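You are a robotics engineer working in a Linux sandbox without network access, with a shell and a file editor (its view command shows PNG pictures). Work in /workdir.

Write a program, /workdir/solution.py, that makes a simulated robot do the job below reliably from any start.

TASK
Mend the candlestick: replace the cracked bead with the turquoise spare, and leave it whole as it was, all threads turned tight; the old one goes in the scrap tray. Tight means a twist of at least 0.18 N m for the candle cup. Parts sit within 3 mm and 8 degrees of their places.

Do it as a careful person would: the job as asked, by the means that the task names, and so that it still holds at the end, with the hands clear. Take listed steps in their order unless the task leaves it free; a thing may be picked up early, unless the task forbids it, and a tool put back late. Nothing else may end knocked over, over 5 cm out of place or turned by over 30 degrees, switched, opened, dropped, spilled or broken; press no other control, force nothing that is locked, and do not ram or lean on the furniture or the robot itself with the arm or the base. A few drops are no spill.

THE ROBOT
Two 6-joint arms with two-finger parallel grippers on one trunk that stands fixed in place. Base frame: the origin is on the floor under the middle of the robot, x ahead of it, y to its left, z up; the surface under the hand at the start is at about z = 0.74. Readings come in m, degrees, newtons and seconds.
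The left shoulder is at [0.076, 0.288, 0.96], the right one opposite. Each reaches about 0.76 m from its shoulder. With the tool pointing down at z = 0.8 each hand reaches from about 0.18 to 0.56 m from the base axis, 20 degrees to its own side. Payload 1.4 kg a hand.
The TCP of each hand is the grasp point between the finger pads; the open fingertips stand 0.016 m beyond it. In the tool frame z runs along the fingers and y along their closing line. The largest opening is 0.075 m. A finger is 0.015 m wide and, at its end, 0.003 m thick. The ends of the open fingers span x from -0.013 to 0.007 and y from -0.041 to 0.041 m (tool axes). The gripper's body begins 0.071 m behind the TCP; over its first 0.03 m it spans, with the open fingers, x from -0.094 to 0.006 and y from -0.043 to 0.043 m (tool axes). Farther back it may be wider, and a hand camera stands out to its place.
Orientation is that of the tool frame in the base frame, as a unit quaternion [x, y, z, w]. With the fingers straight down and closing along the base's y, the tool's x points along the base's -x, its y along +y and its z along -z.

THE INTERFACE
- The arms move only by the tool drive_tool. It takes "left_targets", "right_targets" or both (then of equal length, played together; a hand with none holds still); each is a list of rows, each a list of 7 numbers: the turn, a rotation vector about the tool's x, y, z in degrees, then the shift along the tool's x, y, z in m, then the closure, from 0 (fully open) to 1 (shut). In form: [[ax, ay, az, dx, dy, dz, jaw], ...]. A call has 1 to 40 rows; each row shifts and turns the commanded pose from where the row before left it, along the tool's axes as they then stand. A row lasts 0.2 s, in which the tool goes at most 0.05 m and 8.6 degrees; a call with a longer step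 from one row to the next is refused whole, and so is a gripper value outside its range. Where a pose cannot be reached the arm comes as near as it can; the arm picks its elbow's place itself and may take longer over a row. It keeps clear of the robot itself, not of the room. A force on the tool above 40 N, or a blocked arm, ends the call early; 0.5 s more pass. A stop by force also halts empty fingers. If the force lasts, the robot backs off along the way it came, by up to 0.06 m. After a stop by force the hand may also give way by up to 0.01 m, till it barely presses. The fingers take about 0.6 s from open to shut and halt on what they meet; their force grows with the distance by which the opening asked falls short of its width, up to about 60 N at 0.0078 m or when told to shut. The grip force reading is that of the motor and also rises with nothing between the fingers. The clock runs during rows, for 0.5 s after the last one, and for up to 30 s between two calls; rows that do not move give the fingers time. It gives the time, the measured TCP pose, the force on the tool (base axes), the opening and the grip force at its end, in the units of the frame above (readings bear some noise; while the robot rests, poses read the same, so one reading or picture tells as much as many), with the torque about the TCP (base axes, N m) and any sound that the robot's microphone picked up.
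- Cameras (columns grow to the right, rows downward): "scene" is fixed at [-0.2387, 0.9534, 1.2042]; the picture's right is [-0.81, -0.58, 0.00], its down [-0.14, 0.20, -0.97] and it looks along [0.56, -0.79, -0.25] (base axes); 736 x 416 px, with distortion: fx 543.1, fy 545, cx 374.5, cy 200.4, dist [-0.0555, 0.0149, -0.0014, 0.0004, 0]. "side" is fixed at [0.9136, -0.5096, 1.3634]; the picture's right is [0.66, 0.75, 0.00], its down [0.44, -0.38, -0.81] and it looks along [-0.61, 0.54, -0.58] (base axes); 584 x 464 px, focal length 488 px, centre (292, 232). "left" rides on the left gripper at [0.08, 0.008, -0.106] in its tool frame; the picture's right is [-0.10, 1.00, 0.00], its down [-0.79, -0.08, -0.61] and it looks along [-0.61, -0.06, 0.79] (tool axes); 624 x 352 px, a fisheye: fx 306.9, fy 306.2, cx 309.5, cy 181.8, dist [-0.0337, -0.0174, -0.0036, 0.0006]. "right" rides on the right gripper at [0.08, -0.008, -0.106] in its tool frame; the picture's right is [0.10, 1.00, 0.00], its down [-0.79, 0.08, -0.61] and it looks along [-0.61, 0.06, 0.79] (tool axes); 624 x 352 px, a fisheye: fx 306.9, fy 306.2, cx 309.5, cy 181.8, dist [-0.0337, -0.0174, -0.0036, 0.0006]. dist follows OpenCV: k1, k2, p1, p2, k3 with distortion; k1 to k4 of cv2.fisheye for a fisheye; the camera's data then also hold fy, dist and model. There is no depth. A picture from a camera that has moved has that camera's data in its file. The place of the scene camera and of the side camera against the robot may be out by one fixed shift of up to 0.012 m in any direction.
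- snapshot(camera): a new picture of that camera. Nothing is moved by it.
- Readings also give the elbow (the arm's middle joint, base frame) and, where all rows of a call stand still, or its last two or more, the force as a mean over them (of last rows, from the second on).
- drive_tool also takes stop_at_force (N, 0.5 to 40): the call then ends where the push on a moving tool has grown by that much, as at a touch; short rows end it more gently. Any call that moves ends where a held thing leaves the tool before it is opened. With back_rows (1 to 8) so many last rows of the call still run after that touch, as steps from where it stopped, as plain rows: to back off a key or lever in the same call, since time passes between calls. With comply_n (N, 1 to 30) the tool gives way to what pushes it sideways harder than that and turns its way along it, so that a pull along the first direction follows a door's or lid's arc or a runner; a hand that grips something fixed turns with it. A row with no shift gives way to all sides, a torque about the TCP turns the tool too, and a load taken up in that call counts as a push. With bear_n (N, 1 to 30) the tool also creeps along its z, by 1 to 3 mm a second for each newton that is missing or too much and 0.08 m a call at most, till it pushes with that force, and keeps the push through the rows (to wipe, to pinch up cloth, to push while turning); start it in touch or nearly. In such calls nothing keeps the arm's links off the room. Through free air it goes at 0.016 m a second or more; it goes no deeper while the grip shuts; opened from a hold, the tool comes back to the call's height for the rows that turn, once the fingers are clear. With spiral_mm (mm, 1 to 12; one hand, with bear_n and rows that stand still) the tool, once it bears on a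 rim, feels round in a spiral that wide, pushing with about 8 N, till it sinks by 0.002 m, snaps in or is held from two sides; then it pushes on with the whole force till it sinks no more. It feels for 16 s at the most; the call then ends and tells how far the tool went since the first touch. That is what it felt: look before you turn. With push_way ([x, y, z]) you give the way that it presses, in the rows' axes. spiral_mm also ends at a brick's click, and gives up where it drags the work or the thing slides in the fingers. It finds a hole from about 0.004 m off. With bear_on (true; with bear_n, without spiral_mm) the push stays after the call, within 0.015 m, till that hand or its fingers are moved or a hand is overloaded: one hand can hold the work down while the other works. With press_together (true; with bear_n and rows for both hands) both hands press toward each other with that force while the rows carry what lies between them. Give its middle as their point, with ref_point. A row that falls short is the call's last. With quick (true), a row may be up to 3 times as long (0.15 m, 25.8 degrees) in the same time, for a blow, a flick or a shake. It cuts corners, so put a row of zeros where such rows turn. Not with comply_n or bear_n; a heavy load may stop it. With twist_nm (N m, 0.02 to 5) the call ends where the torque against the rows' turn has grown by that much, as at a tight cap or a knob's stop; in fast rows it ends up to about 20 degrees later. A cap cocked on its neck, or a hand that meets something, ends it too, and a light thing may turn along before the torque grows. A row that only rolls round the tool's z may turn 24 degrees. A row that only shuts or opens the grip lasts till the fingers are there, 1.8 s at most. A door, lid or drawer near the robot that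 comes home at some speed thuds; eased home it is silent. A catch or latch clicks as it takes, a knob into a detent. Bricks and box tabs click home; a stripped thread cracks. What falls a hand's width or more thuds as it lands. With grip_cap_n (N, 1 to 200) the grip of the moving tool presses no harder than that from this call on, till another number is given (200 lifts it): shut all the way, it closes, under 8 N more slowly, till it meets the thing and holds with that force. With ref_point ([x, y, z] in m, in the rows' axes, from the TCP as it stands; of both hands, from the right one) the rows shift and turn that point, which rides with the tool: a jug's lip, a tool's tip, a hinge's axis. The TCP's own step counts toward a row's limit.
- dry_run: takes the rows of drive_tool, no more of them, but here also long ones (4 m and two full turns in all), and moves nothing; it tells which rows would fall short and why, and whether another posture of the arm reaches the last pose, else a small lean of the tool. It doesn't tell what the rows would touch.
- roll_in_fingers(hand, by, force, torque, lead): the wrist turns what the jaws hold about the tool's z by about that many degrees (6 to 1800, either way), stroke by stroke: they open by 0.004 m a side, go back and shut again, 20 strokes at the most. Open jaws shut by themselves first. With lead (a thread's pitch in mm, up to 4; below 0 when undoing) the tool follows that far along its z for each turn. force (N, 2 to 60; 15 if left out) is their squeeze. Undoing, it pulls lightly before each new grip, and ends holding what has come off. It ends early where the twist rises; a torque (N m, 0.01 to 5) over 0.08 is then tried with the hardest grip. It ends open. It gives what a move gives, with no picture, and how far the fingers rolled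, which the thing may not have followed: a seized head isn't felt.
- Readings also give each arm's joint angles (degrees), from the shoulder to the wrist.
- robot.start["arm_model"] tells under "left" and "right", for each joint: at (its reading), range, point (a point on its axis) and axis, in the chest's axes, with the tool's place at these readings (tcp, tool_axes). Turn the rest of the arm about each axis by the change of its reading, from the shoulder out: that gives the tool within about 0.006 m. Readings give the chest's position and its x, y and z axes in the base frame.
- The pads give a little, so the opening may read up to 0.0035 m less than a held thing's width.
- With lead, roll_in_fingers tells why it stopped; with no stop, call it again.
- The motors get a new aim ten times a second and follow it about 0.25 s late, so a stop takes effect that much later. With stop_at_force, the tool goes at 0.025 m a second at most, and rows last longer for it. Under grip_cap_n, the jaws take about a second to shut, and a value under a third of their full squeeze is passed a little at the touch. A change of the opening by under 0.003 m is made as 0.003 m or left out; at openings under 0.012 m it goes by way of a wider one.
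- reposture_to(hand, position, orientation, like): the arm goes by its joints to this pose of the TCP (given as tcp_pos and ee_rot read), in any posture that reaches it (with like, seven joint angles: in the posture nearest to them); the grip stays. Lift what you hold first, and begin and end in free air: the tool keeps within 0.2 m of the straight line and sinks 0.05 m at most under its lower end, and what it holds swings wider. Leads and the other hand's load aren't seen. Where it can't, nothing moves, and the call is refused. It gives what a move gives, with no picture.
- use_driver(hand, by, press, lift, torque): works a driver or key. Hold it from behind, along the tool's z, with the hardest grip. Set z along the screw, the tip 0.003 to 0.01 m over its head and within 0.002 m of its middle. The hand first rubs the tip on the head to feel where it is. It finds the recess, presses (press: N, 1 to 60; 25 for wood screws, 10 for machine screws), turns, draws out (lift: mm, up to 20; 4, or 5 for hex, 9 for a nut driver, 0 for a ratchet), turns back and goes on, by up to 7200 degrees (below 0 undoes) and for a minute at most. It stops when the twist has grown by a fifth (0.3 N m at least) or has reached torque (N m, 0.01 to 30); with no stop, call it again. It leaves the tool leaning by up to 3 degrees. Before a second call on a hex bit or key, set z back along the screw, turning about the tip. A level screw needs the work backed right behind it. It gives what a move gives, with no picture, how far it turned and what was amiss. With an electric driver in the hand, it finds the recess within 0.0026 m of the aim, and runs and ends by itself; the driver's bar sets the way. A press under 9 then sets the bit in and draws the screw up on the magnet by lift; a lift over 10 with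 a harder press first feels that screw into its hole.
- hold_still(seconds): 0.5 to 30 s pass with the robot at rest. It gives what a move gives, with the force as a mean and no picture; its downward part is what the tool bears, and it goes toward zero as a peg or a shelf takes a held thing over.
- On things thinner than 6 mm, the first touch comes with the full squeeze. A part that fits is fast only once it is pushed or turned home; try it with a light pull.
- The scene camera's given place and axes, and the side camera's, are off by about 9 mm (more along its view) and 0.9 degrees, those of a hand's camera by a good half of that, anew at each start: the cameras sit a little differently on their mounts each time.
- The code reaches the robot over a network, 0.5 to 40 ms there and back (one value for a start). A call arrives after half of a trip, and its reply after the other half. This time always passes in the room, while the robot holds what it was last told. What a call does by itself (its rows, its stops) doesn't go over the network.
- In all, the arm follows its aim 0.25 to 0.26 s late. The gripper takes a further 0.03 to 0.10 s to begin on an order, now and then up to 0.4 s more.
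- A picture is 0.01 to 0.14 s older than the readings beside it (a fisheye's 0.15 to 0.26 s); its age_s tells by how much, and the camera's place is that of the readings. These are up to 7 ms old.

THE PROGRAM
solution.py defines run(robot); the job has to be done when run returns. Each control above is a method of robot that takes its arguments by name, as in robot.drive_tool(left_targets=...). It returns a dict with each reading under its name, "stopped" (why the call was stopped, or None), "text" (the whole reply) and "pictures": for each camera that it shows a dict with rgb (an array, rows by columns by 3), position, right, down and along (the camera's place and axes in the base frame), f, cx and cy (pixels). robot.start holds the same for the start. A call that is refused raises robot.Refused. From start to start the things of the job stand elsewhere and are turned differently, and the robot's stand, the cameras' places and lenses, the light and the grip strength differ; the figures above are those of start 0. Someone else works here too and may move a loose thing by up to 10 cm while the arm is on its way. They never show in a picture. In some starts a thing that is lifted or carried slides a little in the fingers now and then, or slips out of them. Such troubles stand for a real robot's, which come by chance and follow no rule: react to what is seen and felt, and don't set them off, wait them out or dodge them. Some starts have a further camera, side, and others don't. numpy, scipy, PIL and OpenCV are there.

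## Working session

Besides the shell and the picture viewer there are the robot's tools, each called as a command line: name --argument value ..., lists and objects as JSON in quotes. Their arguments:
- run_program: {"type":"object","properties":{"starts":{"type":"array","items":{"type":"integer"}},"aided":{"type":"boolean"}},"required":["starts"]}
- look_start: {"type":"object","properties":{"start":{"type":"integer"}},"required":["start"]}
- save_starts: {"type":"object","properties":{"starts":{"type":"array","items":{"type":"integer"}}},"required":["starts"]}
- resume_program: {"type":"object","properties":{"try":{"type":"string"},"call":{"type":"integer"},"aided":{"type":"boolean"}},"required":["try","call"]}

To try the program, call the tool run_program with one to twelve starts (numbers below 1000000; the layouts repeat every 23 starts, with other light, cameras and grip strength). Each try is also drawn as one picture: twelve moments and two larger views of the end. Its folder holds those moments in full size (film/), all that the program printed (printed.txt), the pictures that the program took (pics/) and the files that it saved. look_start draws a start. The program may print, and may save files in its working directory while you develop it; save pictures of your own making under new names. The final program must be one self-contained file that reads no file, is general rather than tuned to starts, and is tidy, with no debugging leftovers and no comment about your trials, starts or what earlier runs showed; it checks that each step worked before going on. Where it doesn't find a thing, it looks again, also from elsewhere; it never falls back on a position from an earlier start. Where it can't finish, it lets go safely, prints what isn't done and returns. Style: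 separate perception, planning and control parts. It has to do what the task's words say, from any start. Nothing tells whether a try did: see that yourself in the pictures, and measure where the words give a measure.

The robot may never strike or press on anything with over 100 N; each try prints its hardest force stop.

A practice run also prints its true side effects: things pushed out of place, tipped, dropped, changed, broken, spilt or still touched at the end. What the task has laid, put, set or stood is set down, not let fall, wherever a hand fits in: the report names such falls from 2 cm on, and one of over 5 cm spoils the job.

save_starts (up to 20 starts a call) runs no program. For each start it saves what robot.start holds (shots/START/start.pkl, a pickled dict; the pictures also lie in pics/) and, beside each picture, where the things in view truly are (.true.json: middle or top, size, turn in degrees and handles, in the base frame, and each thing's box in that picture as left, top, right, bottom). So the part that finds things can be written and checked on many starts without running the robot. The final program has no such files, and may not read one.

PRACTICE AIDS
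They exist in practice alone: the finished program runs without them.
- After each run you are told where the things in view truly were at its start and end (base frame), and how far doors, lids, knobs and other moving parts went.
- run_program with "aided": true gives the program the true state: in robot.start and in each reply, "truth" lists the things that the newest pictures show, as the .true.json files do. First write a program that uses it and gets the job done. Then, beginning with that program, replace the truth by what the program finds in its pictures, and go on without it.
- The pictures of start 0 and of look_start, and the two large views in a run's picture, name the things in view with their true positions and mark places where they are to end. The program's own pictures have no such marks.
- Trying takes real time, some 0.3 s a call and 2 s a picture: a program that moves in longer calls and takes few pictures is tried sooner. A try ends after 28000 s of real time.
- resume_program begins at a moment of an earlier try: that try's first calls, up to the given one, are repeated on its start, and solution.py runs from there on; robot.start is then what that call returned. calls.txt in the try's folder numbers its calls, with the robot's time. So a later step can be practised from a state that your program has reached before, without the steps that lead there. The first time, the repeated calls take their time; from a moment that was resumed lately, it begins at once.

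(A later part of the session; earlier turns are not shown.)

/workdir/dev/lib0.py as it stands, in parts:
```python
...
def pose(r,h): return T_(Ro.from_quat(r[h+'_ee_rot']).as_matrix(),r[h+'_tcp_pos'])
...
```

run_program --starts '[3]' --aided true

```text
start 3: the program ran to its end; ended at 120 s after 153 calls; force stops 0; side effects: none; picture: runs/003_start3/film.png
truly, at the start (base frame, m): candlestick foot middle [0.427, -0.096, 0.814], turned 98.0 degrees; brass spacer middle [0.427, -0.096, 0.78], turned 98.0 degrees; lapis globe middle [0.427, -0.096, 0.804], turned 98.0 degrees; turquoise spare middle [0.432, -0.262, 0.759], turned 79.0 degrees; howlite rondelle middle [0.427, -0.096, 0.86], turned 98.0 degrees; drip pan middle [0.427, -0.096, 0.873], turned 98.0 degrees; candle cup middle [0.427, -0.096, 0.896], turned 98.0 degrees; cracked bead middle [0.427, -0.096, 0.838], turned 98.0 degrees; scrap tray top [0.403, 0.199, 0.744], turned -121.0 degrees; scrap tray middle [0.403, 0.199, 0.755], turned -121.0 degrees; malachite spare middle [0.42, -0.325, 0.756], turned 79.0 degrees; spares dish middle [0.42, -0.321, 0.746], turned -101.0 degrees; amethyst spare middle [0.408, -0.384, 0.756], turned 79.0 degrees; polishing cloth middle [0.53, 0.5, 0.758], its own corners [[0.582, 0.576, 0.741], [0.531, 0.583, 0.748], [0.507, 0.406, 0.741], [0.613, 0.486, 0.753]], 29% lying open
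truly, at the end (base frame, m): candlestick foot middle [0.427, -0.096, 0.814], turned 98.0 degrees; brass spacer middle [0.427, -0.096, 0.78], turned 98.0 degrees; lapis globe middle [0.427, -0.096, 0.804], turned 98.0 degrees; turquoise spare middle [0.432, -0.262, 0.759], turned 79.0 degrees; howlite rondelle middle [0.427, -0.096, 0.86], turned 98.0 degrees; drip pan middle [0.427, -0.096, 0.873], turned 98.0 degrees; candle cup middle [0.427, -0.096, 0.896], turned 98.0 degrees; cracked bead middle [0.427, -0.096, 0.838], turned 98.0 degrees; scrap tray top [0.403, 0.199, 0.744], turned -121.0 degrees; malachite spare middle [0.42, -0.325, 0.756], turned 79.0 degrees; spares dish middle [0.42, -0.321, 0.746], turned -101.0 degrees; candlestick leaflet middle [0.683, -0.009, 0.873], turned -97.0 degrees; scrap tray middle [0.403, 0.199, 0.755], turned -121.0 degrees; amethyst spare middle [0.408, -0.384, 0.756], turned 79.0 degrees; polishing cloth middle [0.53, 0.5, 0.758], its own corners [[0.582, 0.576, 0.741], [0.531, 0.583, 0.748], [0.507, 0.406, 0.741], [0.613, 0.486, 0.753]], 29% lying open
 -0.02] F [0.9, -0.7, 0.9] None []
back3-1 63.5 err [ 1.4 -0.1  1.3] dq [-0.16 -0.19  0.03 -0.31 -0.15 -0.03] F [-5.6, -3.0, -2.7] None []
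via 65.2 err [0.55 0.89 1.7 ] dq [-0.07 -0.21 -0.05 -0.17 -0.38 -0.11] F [0.6, 0.2, 0.7] None []
back41 66.0 err [ 1.7 -1.1  1.4] dq [-0.1  -0.2   0.02 -0.25  0.32 -0.14] F [-2.6, -1.7, -1.7] None []
via 67.8 err [ 1.93 -1.49  2.11] dq [-0.12 -0.31  0.01 -0.23  0.44 -0.12] F [2.5, 1.7, 2.3] None []
back4-1 68.5 err [-1.1  0.6  1.9] dq [-0.08 -0.42  0.22 -0.05 -0.59 -0.11] F [-2.6, -1.9, -2.1] None []
via 70.2 err [-0.34 -0.42  1.77] dq [-0.07 -0.34  0.13 -0.02 -0.21 -0.4 ] F [4.5, 1.3, 3.2] None []
back51 71.1 err [-0.8  0.3  1.7] dq [-0.07 -0.31  0.1   0.05 -0.31  0.34] F [0.6, -0.6, -0.2] None []
via 72.9 err [-0.35 -0.55  1.47] dq [-0.13 -0.29  0.11  0.03 -0.16  0.25] F [-3.0, -0.5, -0.9] None []
back5-1 73.8 err [ 0.3 -1.1  1.7] dq [-0.17 -0.27  0.03  0.02 -0.18 -0.48] F [2.4, 1.7, 1.9] None []
p70,10 77.0 err [ 1.7 -2.7  2.5] dq [-0.26 -0.66  0.51 -0.54  0.53  0.45] F [-1.0, -0.5, -0.2] None []
p110,5 79.8 err [2.7 0.3 1.4] dq [-0.34 -0.29  0.09 -0.74 -0.42  0.3 ] F [-2.1, -2.7, -1.0] None []
p-30,10 85.5 err [ 0.4  3.5 -5.4] dq [ 0.3   0.98 -0.32 -0.28 -0.3  -0.49] F [5.1, 4.3, 2.8] None []
p-70,5 88.3 err [ 2.1  2.  -6.3] dq [ 0.24  1.02 -0.21 -0.59  0.3  -0.55] F [1.4, 1.2, 0.3] None []
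p20,0 92.1 err [26.   9.6 -1.3] dq [-1.6  -4.79  8.21 -7.31  1.14 16.25] F [-9.0, -4.7, -5.6] None []
p20,30 94.7 err [-0.4 -2.3 -6.3] dq [ 1.88  1.82 -1.38  2.82  9.63 17.27] F [5.1, 3.5, 1.5] None []
p20,45 96.8 err [ 1.1 10.6 -6. ] dq [ 5.97  5.55 -5.09  5.36 15.78 17.53] F [5.4, 2.9, 1.3] None []
p20,20 99.2 err [-9.2 31.4 -4.3] dq [ 7.4   2.61 -1.77  1.18  8.94 22.7 ] F [-0.4, -1.3, 0.3] None []
p20,30 101.6 err [-3.9 32.1 -0.2] dq [ 8.56  4.81 -5.49  4.69 12.42 23.37] F [0.9, -0.2, 2.1] None []
p20,10 103.8 err [-6.9 31.5 -2.8] dq [ 5.16  1.33 -1.16 -0.2   4.88 21.97] F [-2.1, -0.2, -1.8] None []
p60,30 106.8 err [-31.9  19.4  -4.1] dq [  8.04  -7.45  11.64 -12.13  11.18  24.01] F [0.9, 1.9, 0.7] None []
p60,30 109.3 err [-35.6  18.4  -8.6] dq [  7.98 -10.75  12.74  -9.99  10.98  23.75] F [0.4, 0.0, -2.8] None []
p-20,30 113.4 err [26.3 19.  -1.5] dq [ -0.46  13.22 -19.7   14.66   2.62  18.67] F [-5.5, -9.7, -3.9] None []
p20,15 116.4 err [-3.1  1.3  0.9] dq [ 0.84 -2.47  3.72 -1.68  5.58 17.54] F [-7.0, -3.5, -5.6] None []
p20,15 118.6 err [-2.5  0.5 -6.7] dq [ 0.75 -0.18  1.71 -0.21  5.65 17.44] F [5.9, 3.4, 2.4] None []
```

```bash
cd /workdir; ls runs/003_start3 runs/003_start3/pics | head -20; head -85 runs/003_start3/printed.txt | cut -c1-260; head -5 runs/003_start3/calls.txt | cut -c1-200
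```

```text
runs/003_start3:
calls.txt
film
film.png
log.pkl
pics
printed.txt
solution.py

runs/003_start3/pics:
000_left.json
000_left.png
000_right.json
000_right.png
000_scene.json
000_scene.png
000_side.json
000_side.png
003_right.json
003_right.png
first 2.0 err [-4.2  1.9  3.2] dq [ 0.39 -0.68  0.29  0.38 -0.15  0.55] F [-8.2, -2.6, -3.6] None []
time_s: 2.0
left_tcp_pos: [0.3061, 0.2996, 1.0307]
left_ee_rot: [0.007, 1.0, 0.004, 0.003]
left_contact_force: [-0.5, 0.5, 0.1]
left_wrist_torque: [0.0, 0.01, -0.01]
left_grip_width: 0.075
left_gripper_force: 0.1
left_joint angles: [0.4, 4.7, 0.0, 88.1, 86.9, 90.4, -0.3]
left_elbow: [0.1009, 0.2999, 1.2229]
right_tcp_pos: [0.4228, -0.0941, 0.9632]
right_ee_rot: [-0.171, 0.977, 0.025, 0.128]
right_contact_force: [-8.2, -2.6, -3.6]
right_wrist_torque: [0.06, -0.03, -0.06]
right_grip_width: 0.075
right_gripper_force: 0.2
right_joint angles: [29.4, 28.4, 0.0, 72.1, 64.7, 92.2, 9.3]
right_elbow: [0.187, -0.228, 1.192]
right joints allow a turn about the tool's z of: [110.0, -130.0]
chest position: [-0.0, 0.0001, 0.9599]
chest axes: [[1.0, 0.0, 0.0], [0.0, 1.0, 0.0], [0.0, 0.0, 1.0]]
taken time_s: 3.0
left_tcp_pos: [0.3061, 0.2996, 1.0307]
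left_ee_rot: [0.007, 1.0, 0.004, 0.003]
left_contact_force: [-0.5, 0.3, -0.4]
left_mean force: [-0.05, -0.36, -0.01]
left_wrist_torque: [0.02, 0.01, 0.03]
left_grip_width: 0.075
left_gripper_force: 0.2
left_joint angles: [0.4, 4.7, 0.0, 88.1, 86.9, 90.4, -0.3]
left_elbow: [0.1009, 0.2999, 1.2229]
right_tcp_pos: [0.4233, -0.0938, 0.9637]
right_ee_rot: [-0.171, 0.977, 0.025, 0.129]
right_contact_force: [-3.8, -2.8, -1.7]
right_mean force: [-4.33, -1.89, -1.19]
right_wrist_torque: [0.05, 0.01, -0.05]
right_grip_width: 0.075
right_gripper_force: 0.1
right_joint angles: [29.4, 28.4, 0.0, 71.9, 64.7, 92.2, 9.4]
right_elbow: [0.187, -0.228, 1.192]
chest position: [-0.0, 0.0001, 0.9599]
chest axes: [[1.0, 0.0, 0.0], [0.0, 1.0, 0.0], [0.0, 0.0, 1.0]]
ax0 1 3.7 err [-3.1  2.5  2.6] dq [ 0.4  -0.49  0.15  0.22 -0.1   0.67] F [-4.3, -1.6, -1.0] None []
ax0 2 4.5 err [-2.3  2.5  3. ] dq [ 0.37 -0.55  0.18  0.03 -0.03  0.61] F [-4.2, -2.0, -1.6] None []
ax0 3 5.2 err [-3.2  2.5  3.1] dq [ 0.43 -0.75  0.47 -0.05 -0.02  0.67] F [-5.7, -1.5, -1.7] None []
ax0 4 5.9 err [-2.7  2.5  2.4] dq [ 0.37 -0.82  0.73 -0.4  -0.1   0.61] F [-3.8, -2.3, -2.0] None []
ax0 6 6.7 err [-2.3  2.7  3.1] dq [ 0.41 -0.65  0.33 -0.12  0.01  0.64] F [-4.5, -2.3, -1.7] None []
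ax0 8 7.4 err [-2.5  2.8  2.1] dq [ 0.43 -0.71  0.64 -0.38  0.02  0.66] F [-9.0, -2.8, -3.5] None []
ax0 7 8.1 err [-1.2  3.1  2.4] dq [ 0.38 -0.36  0.05 -0.13  0.01  0.61] F [-3.9, -1.6, -1.9] None []
ax0 6 8.9 err [-0.1  3.2  2.6] dq [ 0.32 -0.09 -0.41  0.05 -0.01  0.55] F [-1.2, -0.6, -0.6] None []
ax0 5 9.6 err [1.  3.6 2.8] dq [ 0.3   0.21 -0.92  0.26 -0.02  0.53] F [1.5, 0.8, 1.0] None []
ax0 4 10.3 err [0.8 3.1 1.6] dq [ 0.26  0.38 -0.92  0.36  0.01  0.52] F [2.4, 1.7, 1.4] None []
ax0 3 11.1 err [-0.6  1.6 -1.7] dq [ 0.18  0.61 -0.59  0.5  -0.02  0.45] F [2.8, 1.8, 1.3] None []
ax0 2 11.8 err [-0.8  2.1 -2.6] dq [ 0.24  0.74 -0.58  0.48 -0.05  0.4 ] F [5.2, 2.5, 2.9] None []
ax0 1 12.5 err [-0.8  1.7 -4.4] dq [ 0.19  1.08 -0.71  0.65 -0.08  0.28] F [6.3, 3.7, 2.2] None []
ax0 0 13.2 err [-0.7  1.2 -5.2] dq [ 0.1   1.27 -0.82  0.78 -0.18  0.2 ] F [4.7, 2.5, 1.7] None []
ax0 -1 14.0 err [-0.5  0.7 -5.5] dq [ 0.02  1.24 -0.71  0.69 -0.2   0.12] F [4.5, 2.6, 1.6] None []
ax1 1 14.7 err [-1.7 -0.1 -5.8] dq [ 0.    0.87 -0.08  0.43 -0.19  0.22] F [1.5, 1.7, 0.6] None []
ax1 2 15.4 err [-1.8 -0.4 -5.8] dq [-0.02  0.81  0.01  0.4  -0.21  0.08] F [0.9, -0.4, -1.3] None []
ax1 3 16.1 err [-1.9 -1.1 -5.8] dq [-0.1   0.7   0.18  0.34 -0.23  0.01] F [1.1, -0.8, -0.7] None []
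ax1 4 16.9 err [-1.1 -1.5 -4.5] dq [-0.17  0.59  0.06  0.34 -0.18 -0.09] F [-2.3, -1.4, -1.5] None []
ax1 6 17.7 err [-1.3 -2.4 -3.6] dq [-0.23  0.2   0.46  0.11 -0.12 -0.16] F [4.2, 0.5, -0.6] None []
ax1 8 18.4 err [-2.  -2.5 -4. ] dq [-0.22 -0.01  0.88 -0.14 -0.26 -0.37] F [-2.0, -2.3, -1.9] None []
ax1 7 19.2 err [-1.9 -1.5 -3.7] dq [-0.11  0.15  0.57  0.02 -0.23 -0.26] F [0.0, -0.5, -0.6] None []
ax1 6 19.9 err [-1.8 -0.8 -3.7] dq [-0.04  0.26  0.4   0.08 -0.2  -0.08] F [-0.2, 0.8, -0.1] None []
ax1 5 20.6 err [-1.7  0.1 -3.7] dq [ 0.06  0.4   0.19  0.16 -0.17  0.01] F [-0.2, -0.4, -1.1] None []
ax1 4 21.4 err [-1.6  0.5 -3.5] dq [ 0.1   0.47  0.02  0.24 -0.16  0.05] F [1.7, 1.0, 0.0] None []
ax1 3 22.1 err [-0.8  0.7 -3.5] dq [ 0.06  0.67 -0.28  0.35 -0.15  0.13] F [4.4, 2.8, 2.5] None []
ax1 2 22.8 err [-1.   2.1 -3.5] dq [ 0.26  0.69 -0.3   0.25 -0.07  0.31] F [4.4, 2.0, 1.5] None []
ax1 1 23.5 err [-1.   2.2 -4.3] dq [ 0.3   0.85 -0.37  0.31  0.01  0.34] F [6.4, 3.2, 2.5] None []
ax1 0 24.3 err [-1.8  2.5 -5.2] dq [ 0.36  0.94 -0.31  0.38 -0.06  0.31] F [4.3, 2.7, 1.9] None []
ax1 -1 25.0 err [-1.6  3.1 -5.3] dq [ 0.41  1.06 -0.48  0.43 -0.02  0.6 ] F [3.8, 2.8, 0.7] None []
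ax2 1 25.7 err [-1.7  2.1 -6.3] dq [ 0.29  0.9  -0.01  0.12 -0.05  0.49] F [1.9, 2.9, 0.8] None []
ax2 2 26.5 err [-1.7  2.1 -7.2] dq [ 0.29  0.89  0.22 -0.09 -0.05  0.49] F [0.7, 2.1, -0.7] None []
ax2 3 27.2 err [-1.7  2.  -8.1] dq [ 0.28  0.86  0.47 -0.31 -0.05  0.47] F [0.3, 0.5, -1.1] None []
ax2 4 27.9 err [-1.6  2.  -8.7] dq [ 0.28  0.87  0.59 -0.44 -0.05  0.47] F [-1.7, -0.3, -2.6] None []
ax2 6 28.6 err [-1.2  2.3 -7.6] dq [ 0.32  0.75  0.54 -0.5   0.03  0.47] F [-0.4, 0.0, -2.2] None []
ax2 8 29.4 err [-1.4  2.1 -7.9] dq [ 0.31  0.66  0.74 -0.61  0.03  0.46] F [-1.4, 0.3, -2.2] None []
ax2 7 30.1 err [-1.2  2.2 -6.7] dq [ 0.31  0.74  0.34 -0.3   0.03  0.46] F [4.4, 3.2, 0.7] None []
ax2 6 30.8 err [-1.2  2.2 -5.8] dq [ 0.31  0.76  0.11 -0.08  0.03  0.46] F [2.6, 1.0, 0.3] None []
ax2 5 31.6 err [-1.2  2.2 -4.8] dq [ 0.31  0.78 -0.15  0.15  0.03  0.46] F [3.9, 2.4, 0.8] None []
ax2 4 32.3 err [-1.1  2.2 -4.1] dq [ 0.3   0.82 -0.36  0.33  0.03  0.46] F [3.3, 3.2, 1.1] None []
ax2 3 33.0 err [-1.4  2.1 -4.2] dq [ 0.31  0.74 -0.22  0.27  0.03  0.46] F [3.5, 2.6, 1.1] None []
ax2 2 33.8 err [-1.6  1.9 -4.9] dq [ 0.26  0.91 -0.34  0.44 -0.05  0.46] F [4.3, 2.6, 0.9] None []
ax2 1 34.5 err [-2.3  1.8 -5.2] dq [ 0.3   0.74 -0.01  0.29 -0.05  0.49] F [4.2, 3.2, 1.5] None []
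1 2.0 s drive_tool
2 3.0 s hold_still
3 3.0 s snapshot
4 3.7 s drive_tool
5 4.5 s drive_tool
```

```bash
cd /workdir; python3 - <<'E'
import pickle,cv2,numpy as np
L=pickle.load(open('runs/003_start3/log.pkl','rb'))['log']
for i,l in enumerate(L):
    if l['tag'] in('p20,0',): print(l['r0']['text'])
print([ (i,l['tag']) for i,l in enumerate(L)])
ims=[L[i]['r']['pictures']['right']['rgb'][...,::-1] for i in (0,2,3,18,20,23,25,26,27)]
cv2.imwrite('pics/z.png',np.vstack([np.hstack(ims[i*3:i*3+3]) for i in range(3)]))
E
```

```text
time_s: 92.1
left_tcp_pos: [0.3061, 0.2997, 1.0307]
left_ee_rot: [0.006, 1.0, 0.004, 0.003]
left_contact_force: [0.2, -0.5, 0.8]
left_wrist_torque: [0.0, -0.02, -0.04]
left_grip_width: 0.075
left_gripper_force: 0.0
left_joint angles: [0.4, 4.6, 0.0, 88.1, 86.9, 90.4, -0.3]
left_elbow: [0.1009, 0.2999, 1.2229]
right_tcp_pos: [0.453, -0.0864, 0.9587]
right_ee_rot: [-0.018, 0.997, 0.022, 0.069]
right_contact_force: [-9.0, -4.7, -5.6]
right_wrist_torque: [0.29, -0.59, -0.04]
right_grip_width: 0.075
right_gripper_force: 0.0
right_joint angles: [26.6, 44.9, 0.0, 46.2, 80.8, 91.1, 24.5]
right_elbow: [0.2448, -0.2078, 1.147]
right hand out of reach, approached as far as the arm can: row 11 (row 11: joint 4 at its end (1 is at the shoulder); short by 0.002 m and 4.0 degrees)
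right joints allow a turn about the tool's z of: [90.0, -10.0]
chest position: [-0.0, 0.0001, 0.9599]
chest axes: [[1.0, 0.0, 0.0], [0.0, 1.0, 0.0], [0.0, 0.0, 1.0]]
[(0, 'first'), (1, 'jaw0.3'), (2, 'jaw0.6'), (3, 'jaw1.0'), (4, 'jaw0.0'), (5, 'back01'), (6, 'back0-1'), (7, 'back11'), (8, 'back1-1'), (9, 'back21'), (10, 'back2-1'), (11, 'back31'), (12, 'back3-1'), (13, 'back41'), (14, 'back4-1'), (15, 'back51'), (16, 'back5-1'), (17, 'p70,10'), (18, 'p110,5'), (19, 'p-30,10'), (20, 'p-70,5'), (21, 'p20,0'), (22, 'p20,30'), (23, 'p20,45'), (24, 'p20,20'), (25, 'p20,30'), (26, 'p20,10'), (27, 'p60,30'), (28, 'p60,30'), (29, 'p-20,30'), (30, 'p20,15'), (31, 'p20,15')]
```

View /workdir/pics/z.png

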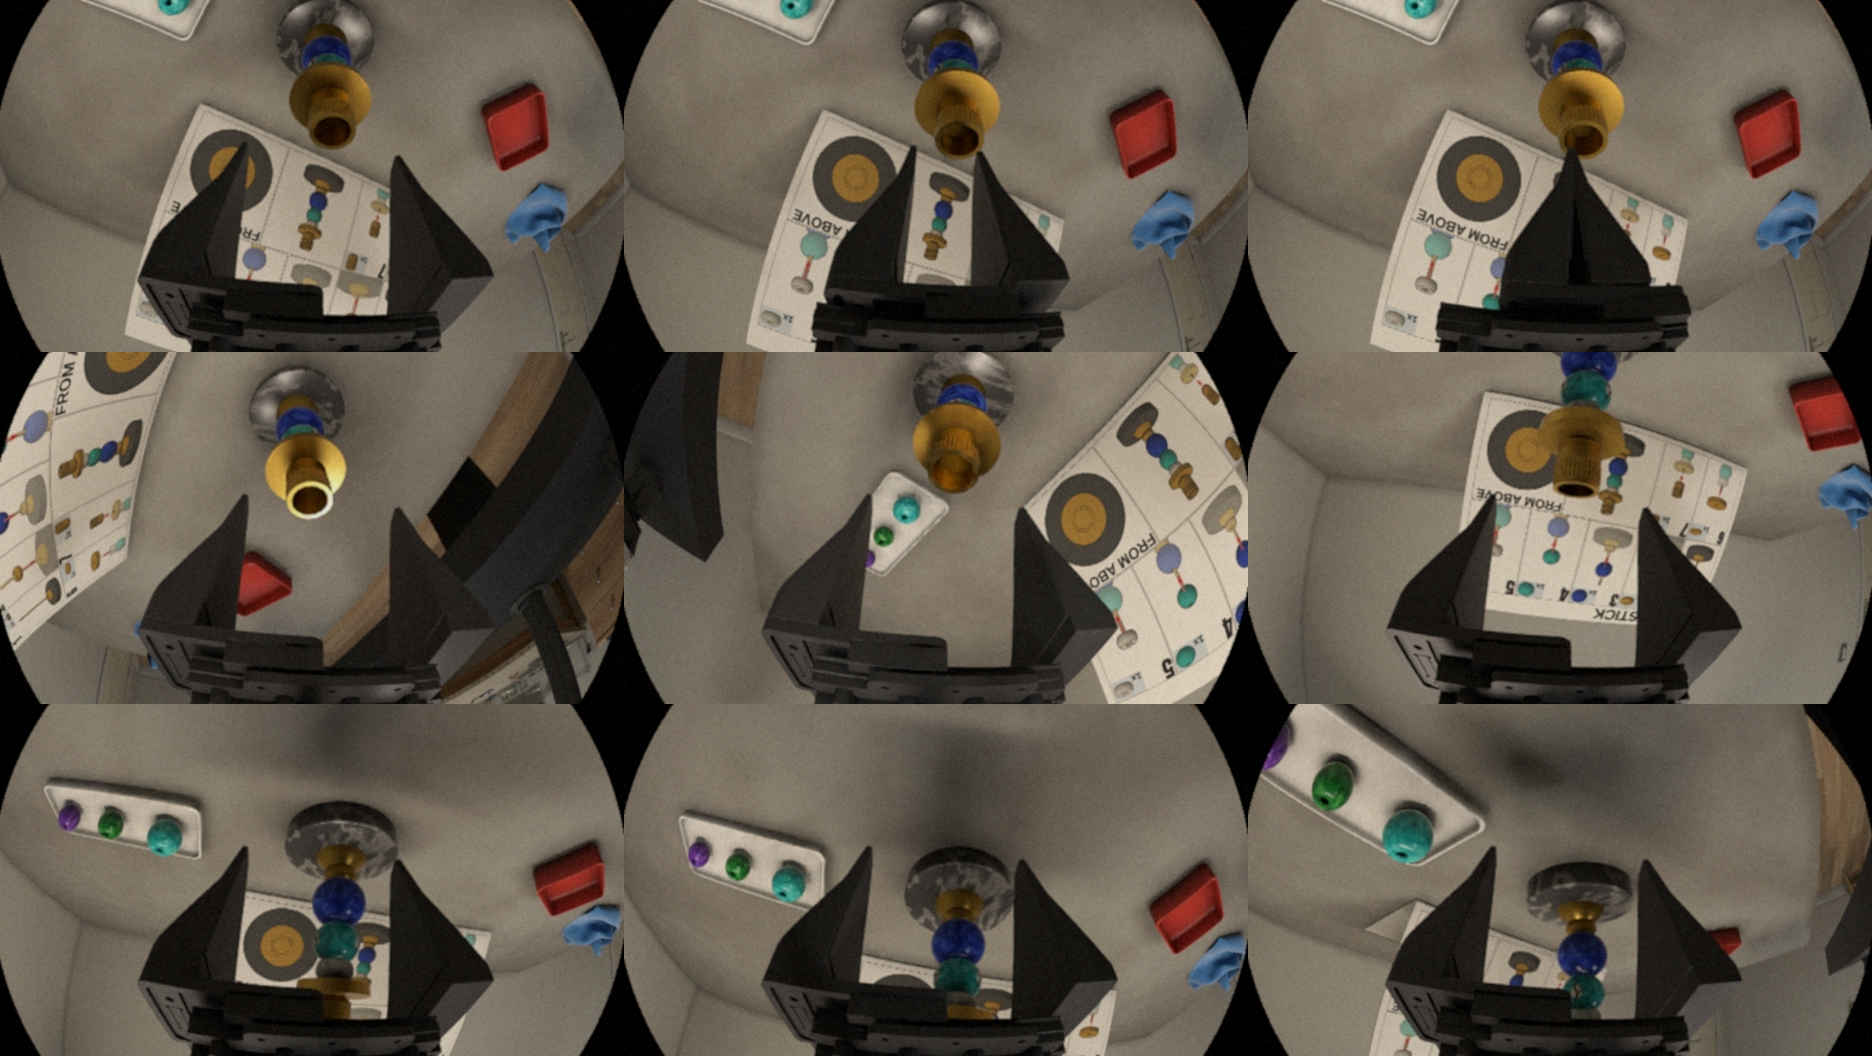

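```bash
cd /workdir; python3 - <<'E'
import pickle,cv2,numpy as np
L=pickle.load(open('runs/003_start3/log.pkl','rb'))['log']
g=lambda i:L[i]['r']['pictures']['right']['rgb'][...,::-1]
def z(im,x,y,w=150,h=210,k=4): return cv2.resize(np.clip(im[y:y+h,x:x+w]*1.5,0,255).astype(np.uint8),None,fx=k,fy=k,interpolation=cv2.INTER_CUBIC)
a=np.hstack([z(g(25),265,85),z(g(23),260,0),z(g(18),225,0)])
b=np.hstack([z(g(27),60,40,h=130),z(cv2.imread('shots/16/pics/000_right.png'),290,0,h=130),z(g(27),260,130,h=130)])
cv2.imwrite('pics/z.png',np.vstack([a,b]))
E
```

```text
(no output)
```

View /workdir/pics/z.png

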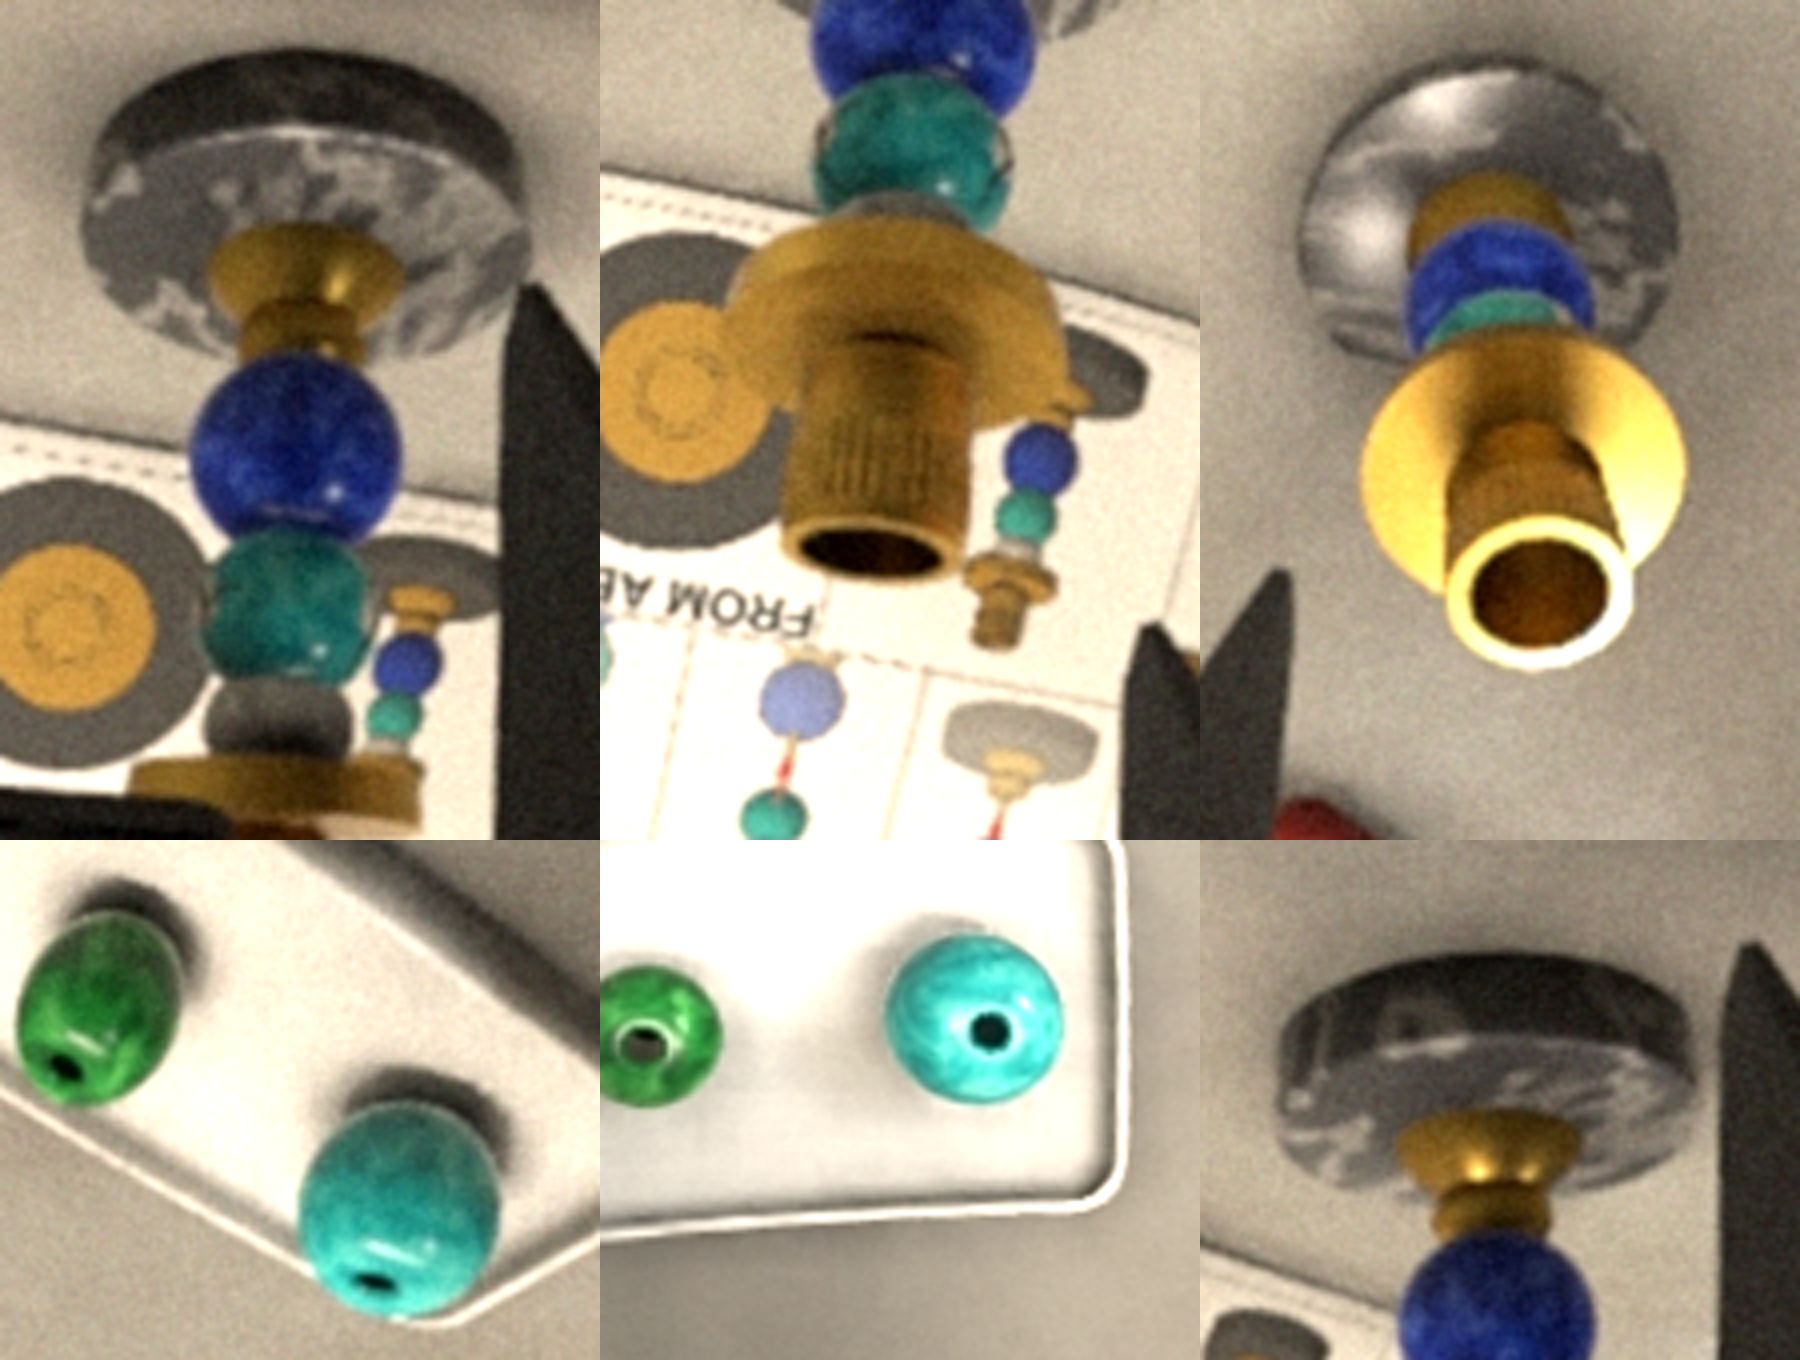

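```bash
cd /workdir; cat > dev/vis0.py <<'E'
import cv2, numpy as np
from scipy.spatial.transform import Rotation as Ro
from scipy import ndimage
MM=1e-3
def rv(v): return Ro.from_rotvec(v).as_matrix()
def lg(R): return Ro.from_matrix(R).as_rotvec()
def T_(R,t):
    T=np.eye(4);T[:3,:3]=R;T[:3,3]=t;return T
def app(T,P): return P@T[:3,:3].T+T[:3,3]
def unit(v): return v/np.linalg.norm(v,axis=-1,keepdims=True)
def ramp(x,a,b): return np.clip((x-a)/(b-a),0,1)
class View:
    def __init__(s,p):
        s.raw=p['rgb'];s.h,s.w=s.raw.shape[:2]
        s.f=np.array([p['f'],p.get('fy',p['f'])]);s.c=np.array([p['cx'],p['cy']])
        s.dist=np.array(p.get('dist',[0]*5),float);s.fish=p.get('model')=='fisheye'
        s.pose=T_(Ro.from_matrix(np.c_[p['right'],p['down'],p['along']]).as_matrix(),p['position'])
        im=s.raw.astype(np.float32)
        sm=cv2.GaussianBlur(im,(0,0),2)[::4,::4].reshape(-1,3);v=sm.mean(1)
        ok=(v>50)&(np.ptp(sm,axis=1)<.35*v)
        s.grey=np.median(sm[ok],axis=0)
        s.im=cv2.GaussianBlur(im/s.grey.astype(np.float32),(0,0),.6)
        s._m={}
    def project(s,P):
        if s.fish:
            r=np.hypot(P[...,0],P[...,1])+1e-12;th=np.arctan2(r,P[...,2]);t2=th*th;k=s.dist
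            return s.c+s.f*P[...,:2]*(th*(1+t2*(k[0]+t2*(k[1]+t2*(k[2]+t2*k[3]))))/r)[...,None]
        x=P[...,0]/P[...,2];y=P[...,1]/P[...,2];r2=x*x+y*y;k1,k2,p1,p2,k3=s.dist;g=1+r2*(k1+r2*(k2+r2*k3))
        return s.c+s.f*np.stack([x*g+2*p1*x*y+p2*(r2+2*x*x),y*g+p1*(r2+2*y*y)+2*p2*x*y],-1)
    def rays(s,uv):
        K=np.array([[s.f[0],0,s.c[0]],[0,s.f[1],s.c[1]],[0,0,1]]);uv=np.asarray(uv,float).reshape(-1,1,2)
        n=(cv2.fisheye.undistortPoints if s.fish else cv2.undistortPoints)(uv,K,s.dist)[:,0]
        return unit(np.c_[n,np.ones(len(n))])
    def member(s,c):
        if c not in s._m:
            im=cv2.GaussianBlur(s.im,(0,0),.8);R,G,B=im[...,0],im[...,1],im[...,2];v=im.max(2)+.12
            s._m[c]={'brass':lambda:ramp(np.minimum(R-B,2.5*(G-B))/v,.12,.4),
             'blue':lambda:ramp((B-np.maximum(R,G))/v,.08,.3),
             'teal':lambda:ramp(np.minimum(G-R,2*(B-R))/v,.1,.35)*ramp((G-.55*B)/v,0,.15),
             'red':lambda:ramp((R-np.maximum(G,B))/v,.25,.45)*ramp((G-B)/v,.25,.12),
             'dark':lambda:1-np.clip(im.mean(2),0,1.6)/1.6,
             'pale':lambda:ramp(np.ptp(im,axis=2)/v,.3,.12)}[c]().astype(np.float32)
        return s._m[c]
def samp(im,uv):
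    sh=uv.shape[:-1];m=uv.reshape(sh[0],-1,2).astype(np.float32)
    o=cv2.remap(im,m[...,0],m[...,1],cv2.INTER_LINEAR,borderMode=cv2.BORDER_REPLICATE)
    return o.reshape(sh+im.shape[2:])
def ball(d,h,n=13):
    z=d/2*np.sin(np.linspace(-1,1,n)*np.arcsin(h/d));return np.c_[np.sqrt(d*d/4-z*z),z+h/2]
PH=np.linspace(0,2*np.pi,72,endpoint=False)
class Solid:
    def __init__(s,name,prof,col,hole=None):
        p=np.array(prof,float)*MM;s.name=name;s.prof=p;s.col=col;s.hole=hole;s.height=p[:,1].max()
        s.pts=np.stack([np.outer(p[:,0],np.cos(PH)),np.outer(p[:,0],np.sin(PH)),np.outer(p[:,1],PH*0+1)],-1).reshape(-1,3)
def outline(view,pts,T,step=2.5):
    P=app(T,pts);d=unit(P.mean(0));a=unit(np.cross([0,1,0],d));b=np.cross(d,a)
    g=np.c_[P@a,P@b]/(P@d)[:,None]
    ix=cv2.convexHull((g*1000).astype(np.float32),returnPoints=False)[:,0];ix=np.r_[ix,ix[0]]
    L=np.r_[0,np.cumsum(np.linalg.norm(np.diff(g[ix],axis=0),axis=1))]
    t=np.linspace(0,L[-1],int(np.clip(L[-1]*view.f[0]/step,16,160)),endpoint=False)
    X=np.stack([np.interp(t,L,pts[ix,k]) for k in range(3)],1)
    uv=view.project(app(T,X));tg=unit(np.roll(uv,-1,0)-np.roll(uv,1,0));n=np.c_[tg[:,1],-tg[:,0]]
    if np.sum(n*(uv-uv.mean(0)))<0:n=-n
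    return X,uv,n
def edges(view,uv,n,col,L):
    t=np.arange(-L-3,L+3.1,.5);tg=np.c_[-n[:,1],n[:,0]]
    g=uv[:,None,None]+t[None,:,None,None]*n[:,None,None]+np.array([-1,0,1])[None,None,:,None]*tg[:,None,None]
    C=samp(view.im,g).mean(2);F=samp(view.member(col),g).mean(2)
    D=C[:,8:-4]-C[:,4:-8];lum=D.mean(2);G=np.sqrt(lum**2+4*((D-lum[...,None])**2).mean(2))
    t=t[6:-6]
    if col=='dark': G=np.maximum(lum,0);gate=ramp(F[:,2:-10]-F[:,10:-2],0,.12)
    elif col=='pale': gate=F[:,1:-11]
    else: gate=ramp(F[:,1:-11]-F[:,11:-1],.1,.6)
    peak=np.zeros_like(G,bool);peak[:,1:-1]=(G[:,1:-1]>=G[:,:-2])&(G[:,1:-1]>G[:,2:])
    q=gate*ramp(G,.03,.15)*peak
    k=np.clip(np.argmax(q*np.sqrt(G)*np.exp(-.5*(t/L)**2*2),1),1,len(t)-2);i=np.arange(len(k))
    a,b,c=G[i,k-1],G[i,k],G[i,k+1]
    return t[k]+.25*np.clip((a-c)/np.minimum(a-2*b+c,-1e-6),-1,1),q[i,k]
def contours(view,stack,T,block=None):
    hid=np.zeros((view.h,view.w),np.uint8) if block is None else block.copy()
    eye=np.linalg.inv(T)[2,3];out=[]
    for sol,z in sorted(stack,key=lambda e:max(e[1]+e[0].prof[:,1].min()-eye,eye-e[1]-e[0].height)):
        X,uv,n=outline(view,sol.pts+[0,0,z],T);items=[(X,uv,n,sol.col,sol.name)]
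        if sol.hole and eye>z+sol.height+.01:
            r,zz=np.array(sol.hole)*MM;items.append(outline(view,np.c_[r*np.cos(PH),r*np.sin(PH),PH*0+z+zz],T,2)+('dark',sol.name+'_hole'))
        for X,u,n,col,name in items:
            ok=(u[:,0]>4)&(u[:,1]>4)&(u[:,0]<view.w-5)&(u[:,1]<view.h-5)
            ok[ok]=hid[u[ok,1].round().astype(int),u[ok,0].round().astype(int)]==0
            if ok.any(): out.append((X[ok],u[ok],n[ok],col,name))
        poly=[(uv*8).round().astype(np.int32)];cv2.fillPoly(hid,poly,1,shift=3);cv2.polylines(hid,poly,True,1,4,shift=3)
    return out
def moved(T,x,piv):
    R=rv([x[3],x[4],0]);return T@T_(R,x[:3]+piv-R@piv)
def fit(view,stack,T,block=None,Ls=(10,8,6,4,3,3,2.5,2.5),tilt_sd=.1,pos_sd=.05):
    piv=np.array([0,0,np.mean([z+s.height/2 for s,z in stack])]);T0=T.copy()
    for L in Ls:
        cs=contours(view,stack,T,block)
        if not cs: return None
        X,uv,n=(np.vstack([c[k] for c in cs]) for k in range(3))
        e=[edges(view,c[1],c[2],c[3],L) for c in cs];d=np.concatenate([a for a,b in e]);q=np.concatenate([b for a,b in e])
        J=np.stack([np.sum((view.project(app(moved(T,np.eye(5)[k]*1e-5,piv),X))-uv)*n,1)/1e-5 for k in range(5)],1)
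        Ti=np.linalg.inv(T)@T0;x0=np.r_[app(Ti,piv)-piv,-Ti[1,2],Ti[0,2]];P=np.diag([pos_sd**-2]*3+[tilt_sd**-2]*2)
        x=np.zeros(5);sc=max(.5,L/5)
        for it in range(8):
            r=d-J@x;w=q/(1+(r/(sc*(3 if it<2 else 1)))**2)**1.5
            H=J.T@(J*w[:,None]);x=np.linalg.solve(H+P,J.T@(w*d)+P@x0)
        T=moved(T,x,piv)
    r=d-J@x
    return dict(T=T,H=H,piv=piv,score=np.mean(q*(np.abs(r)<1)),uv=uv,n=n,d=d,r=r,q=q,w=w,X=X,names=np.concatenate([[c[4]]*len(c[0]) for c in cs]))
def draw(view,f,k=4,half=(80,110)):
    im=cv2.resize(np.clip(view.im[...,::-1]*140,0,255).astype(np.uint8),None,fx=k,fy=k,interpolation=cv2.INTER_CUBIC)
    for u,n,d,r,q in zip(f['uv'],f['n'],f['d'],f['r'],f['q']):
        cv2.circle(im,tuple(((u+n*(d-r)+.5)*k-.5).round().astype(int)),1,(0,255,0),-1)
        if q>.3: cv2.circle(im,tuple(((u+n*d+.5)*k-.5).round().astype(int)),1,(0,0,255),-1)
    c=(f['uv'].min(0)+f['uv'].max(0))/2
    return cv2.getRectSubPix(im,(half[0]*2*k,half[1]*2*k),tuple(map(float,c*k)))
FOOT=Solid('foot',[(49,0),(50,1),(50,18),(48,20)],'dark')
COLLAR=Solid('collar',[(21,20),(19,26),(12,34)],'brass')
SPACER=Solid('spacer',[(12,0),(14,4),(14,8),(12,12)],'brass')
LAPIS=Solid('lapis',ball(44,37),'blue')
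BEAD=Solid('bead',ball(36,30),'teal')
ROND=Solid('rond',[(11,0),(13.5,3),(14.5,7),(13.5,11),(11,14)],'pale')
PAN=Solid('pan',[(28,0),(28,9)],'brass')
CUP=Solid('cup',[(13.5,3),(14,18),(14,34)],'brass',(10.5,34))
FULL=[(FOOT,0),(COLLAR,0),(SPACER,.034),(LAPIS,.046),(BEAD,.083),(ROND,.113),(PAN,.127),(CUP,.139)]
def find_stack(view,Tc,stack,near=None):
    n,lab,st,cen=cv2.connectedComponentsWithStats((view.member('blue')>.6).astype(np.uint8));best=None
    for i in np.argsort(-st[1:,4])[:3]+1:
        if st[i,4]<30: continue
        r=view.rays(cen[i])[0];dist=.044*view.f[0]/max(st[i,2],st[i,3])
        Rw=Tc[:3,:3].T
        f=fit(view,stack,T_(Rw,r*dist-Rw[:,2]*.0645),Ls=(16,16,12,12,8,6,4,3,3,2.5,2.5,2.5))
        if f and (best is None or f['score']*len(f['q'])**.5>best['score']*len(best['q'])**.5): best=f
    return best
E
cat > a3.py <<'E'
import sys,pickle;sys.path.insert(0,'dev')
from vis0 import *
np.set_printoptions(precision=2,suppress=True,linewidth=200)
L=pickle.load(open('runs/003_start3/log.pkl','rb'))['log'];ims=[]
for i,l in enumerate(L):
    v=View(l['r']['pictures']['right']);f=find_stack(v,v.pose,FULL)
    W=v.pose@f['T']
    print(i,l['tag'],'sc %.2f'%f['score'],(app(W,np.array([0,0,.15]))-[.427,-.096,.89])*1e3,np.degrees(W[:2,2]),np.sqrt(np.diag(np.linalg.inv(f['H'])))*[1e3,1e3,1e3,57,57])
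    if i in(0,18,20,23,25,26,27,29): ims.append(draw(v,f,4,(60,105)))
cv2.imwrite('pics/z.png',np.vstack([np.hstack(ims[:4]),np.hstack(ims[4:])]))
E
python3 a3.py
```

```text
0 first sc 0.56 [10.66 21.39  1.95] [-5.84 -2.51] [0.29 0.19 0.65 0.11 0.14]
1 jaw0.3 sc 0.56 [ 9.34 21.07  2.28] [-5.98 -2.58] [0.26 0.18 0.6  0.1  0.14]
2 jaw0.6 sc 0.55 [ 9.65 21.4   2.05] [-5.84 -2.37] [0.27 0.19 0.61 0.12 0.15]
3 jaw1.0 sc 0.54 [ 9.44 21.28  2.16] [-5.92 -2.48] [0.26 0.19 0.62 0.11 0.14]
4 jaw0.0 sc 0.56 [ 9.53 21.3   2.35] [-5.93 -2.54] [0.26 0.19 0.61 0.11 0.14]
5 back01 sc 0.54 [ 9.71 21.25  2.38] [-5.94 -2.58] [0.26 0.18 0.61 0.11 0.15]
6 back0-1 sc 0.54 [ 8.3  23.03  2.19] [-5.95 -2.6 ] [0.26 0.18 0.6  0.11 0.13]
7 back11 sc 0.55 [ 8.07 23.12  2.19] [-5.94 -2.57] [0.25 0.19 0.59 0.11 0.14]
8 back1-1 sc 0.54 [ 9.14 23.18  1.69] [-5.87 -2.54] [0.28 0.2  0.66 0.12 0.14]
9 back21 sc 0.57 [ 8.87 23.24  2.21] [-5.89 -2.57] [0.27 0.2  0.64 0.11 0.15]
10 back2-1 sc 0.54 [ 9.36 23.45  2.31] [-5.86 -2.53] [0.27 0.2  0.62 0.11 0.13]
11 back31 sc 0.55 [ 9.23 23.27  1.95] [-5.86 -2.53] [0.27 0.2  0.64 0.11 0.14]
12 back3-1 sc 0.56 [ 9.11 22.88  2.01] [-5.86 -2.61] [0.26 0.19 0.62 0.11 0.13]
13 back41 sc 0.53 [11.89 25.3   2.42] [-4.57 -1.71] [0.26 0.18 0.51 0.12 0.14]
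14 back4-1 sc 0.51 [12.3  24.65  2.26] [-4.59 -1.64] [0.27 0.19 0.53 0.12 0.14]
15 back51 sc 0.56 [ 9.26 23.07  1.61] [-5.87 -2.49] [0.28 0.2  0.66 0.12 0.15]
16 back5-1 sc 0.55 [ 9.51 22.65  2.09] [-5.92 -2.55] [0.27 0.2  0.64 0.11 0.14]
17 p70,10 sc 0.55 [ 1.94 24.97 -0.69] [-5.72 -3.02] [0.12 0.33 0.71 0.17 0.08]
18 p110,5 sc 0.29 [12.1  12.31 -1.85] [ 0.83 -6.77] [0.18 0.38 1.29 0.25 0.13]
19 p-30,10 sc 0.48 [17.2  13.48 -1.44] [-3.86 -3.18] [0.27 0.16 0.59 0.12 0.17]
20 p-70,5 sc 0.58 [ 392.84   99.81 -145.15] [22.45 -4.71] [3.2  0.29 1.03 0.31 0.99]
21 p20,0 sc 0.18 [ 0.86 14.94 15.79] [-13.5   -4.47] [0.52 0.38 1.07 0.24 0.3 ]
22 p20,30 sc 0.46 [12.07 22.33 11.81] [-4.29 -1.71] [0.37 0.17 0.4  0.14 0.18]
23 p20,45 sc 0.63 [459.14 171.79 -63.65] [ 7.54 -9.2 ] [3.84 1.15 1.12 0.45 1.07]
24 p20,20 sc 0.63 [14.61 27.95 13.  ] [-2.93 -2.85] [0.67 0.19 0.63 0.13 0.31]
25 p20,30 sc 0.48 [ 4.15 25.04 17.72] [-3.36 -2.74] [0.61 0.16 0.25 0.14 0.34]
26 p20,10 sc 0.53 [-0.78 21.36  8.81] [-4.12 -2.94] [0.59 0.21 0.45 0.2  0.31]
27 p60,30 sc 0.47 [-11.45  16.36  18.92] [-6.32 -0.7 ] [0.34 0.45 0.26 0.28 0.26]
28 p60,30 sc 0.67 [ 5.79 21.21 19.23] [-6.06 -0.32] [0.5  0.63 0.51 0.29 0.24]
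29 p-20,30 sc 0.57 [14.91 20.16 -1.09] [-1.86 -6.08] [0.45 0.41 0.48 0.2  0.23]
30 p20,15 sc 0.52 [18.82 22.88  3.22] [-5.62 -2.38] [0.53 0.21 1.31 0.16 0.26]
31 p20,15 sc 0.50 [14.18 20.19  3.8 ] [-4.25 -2.26] [0.26 0.12 0.46 0.11 0.15]
```

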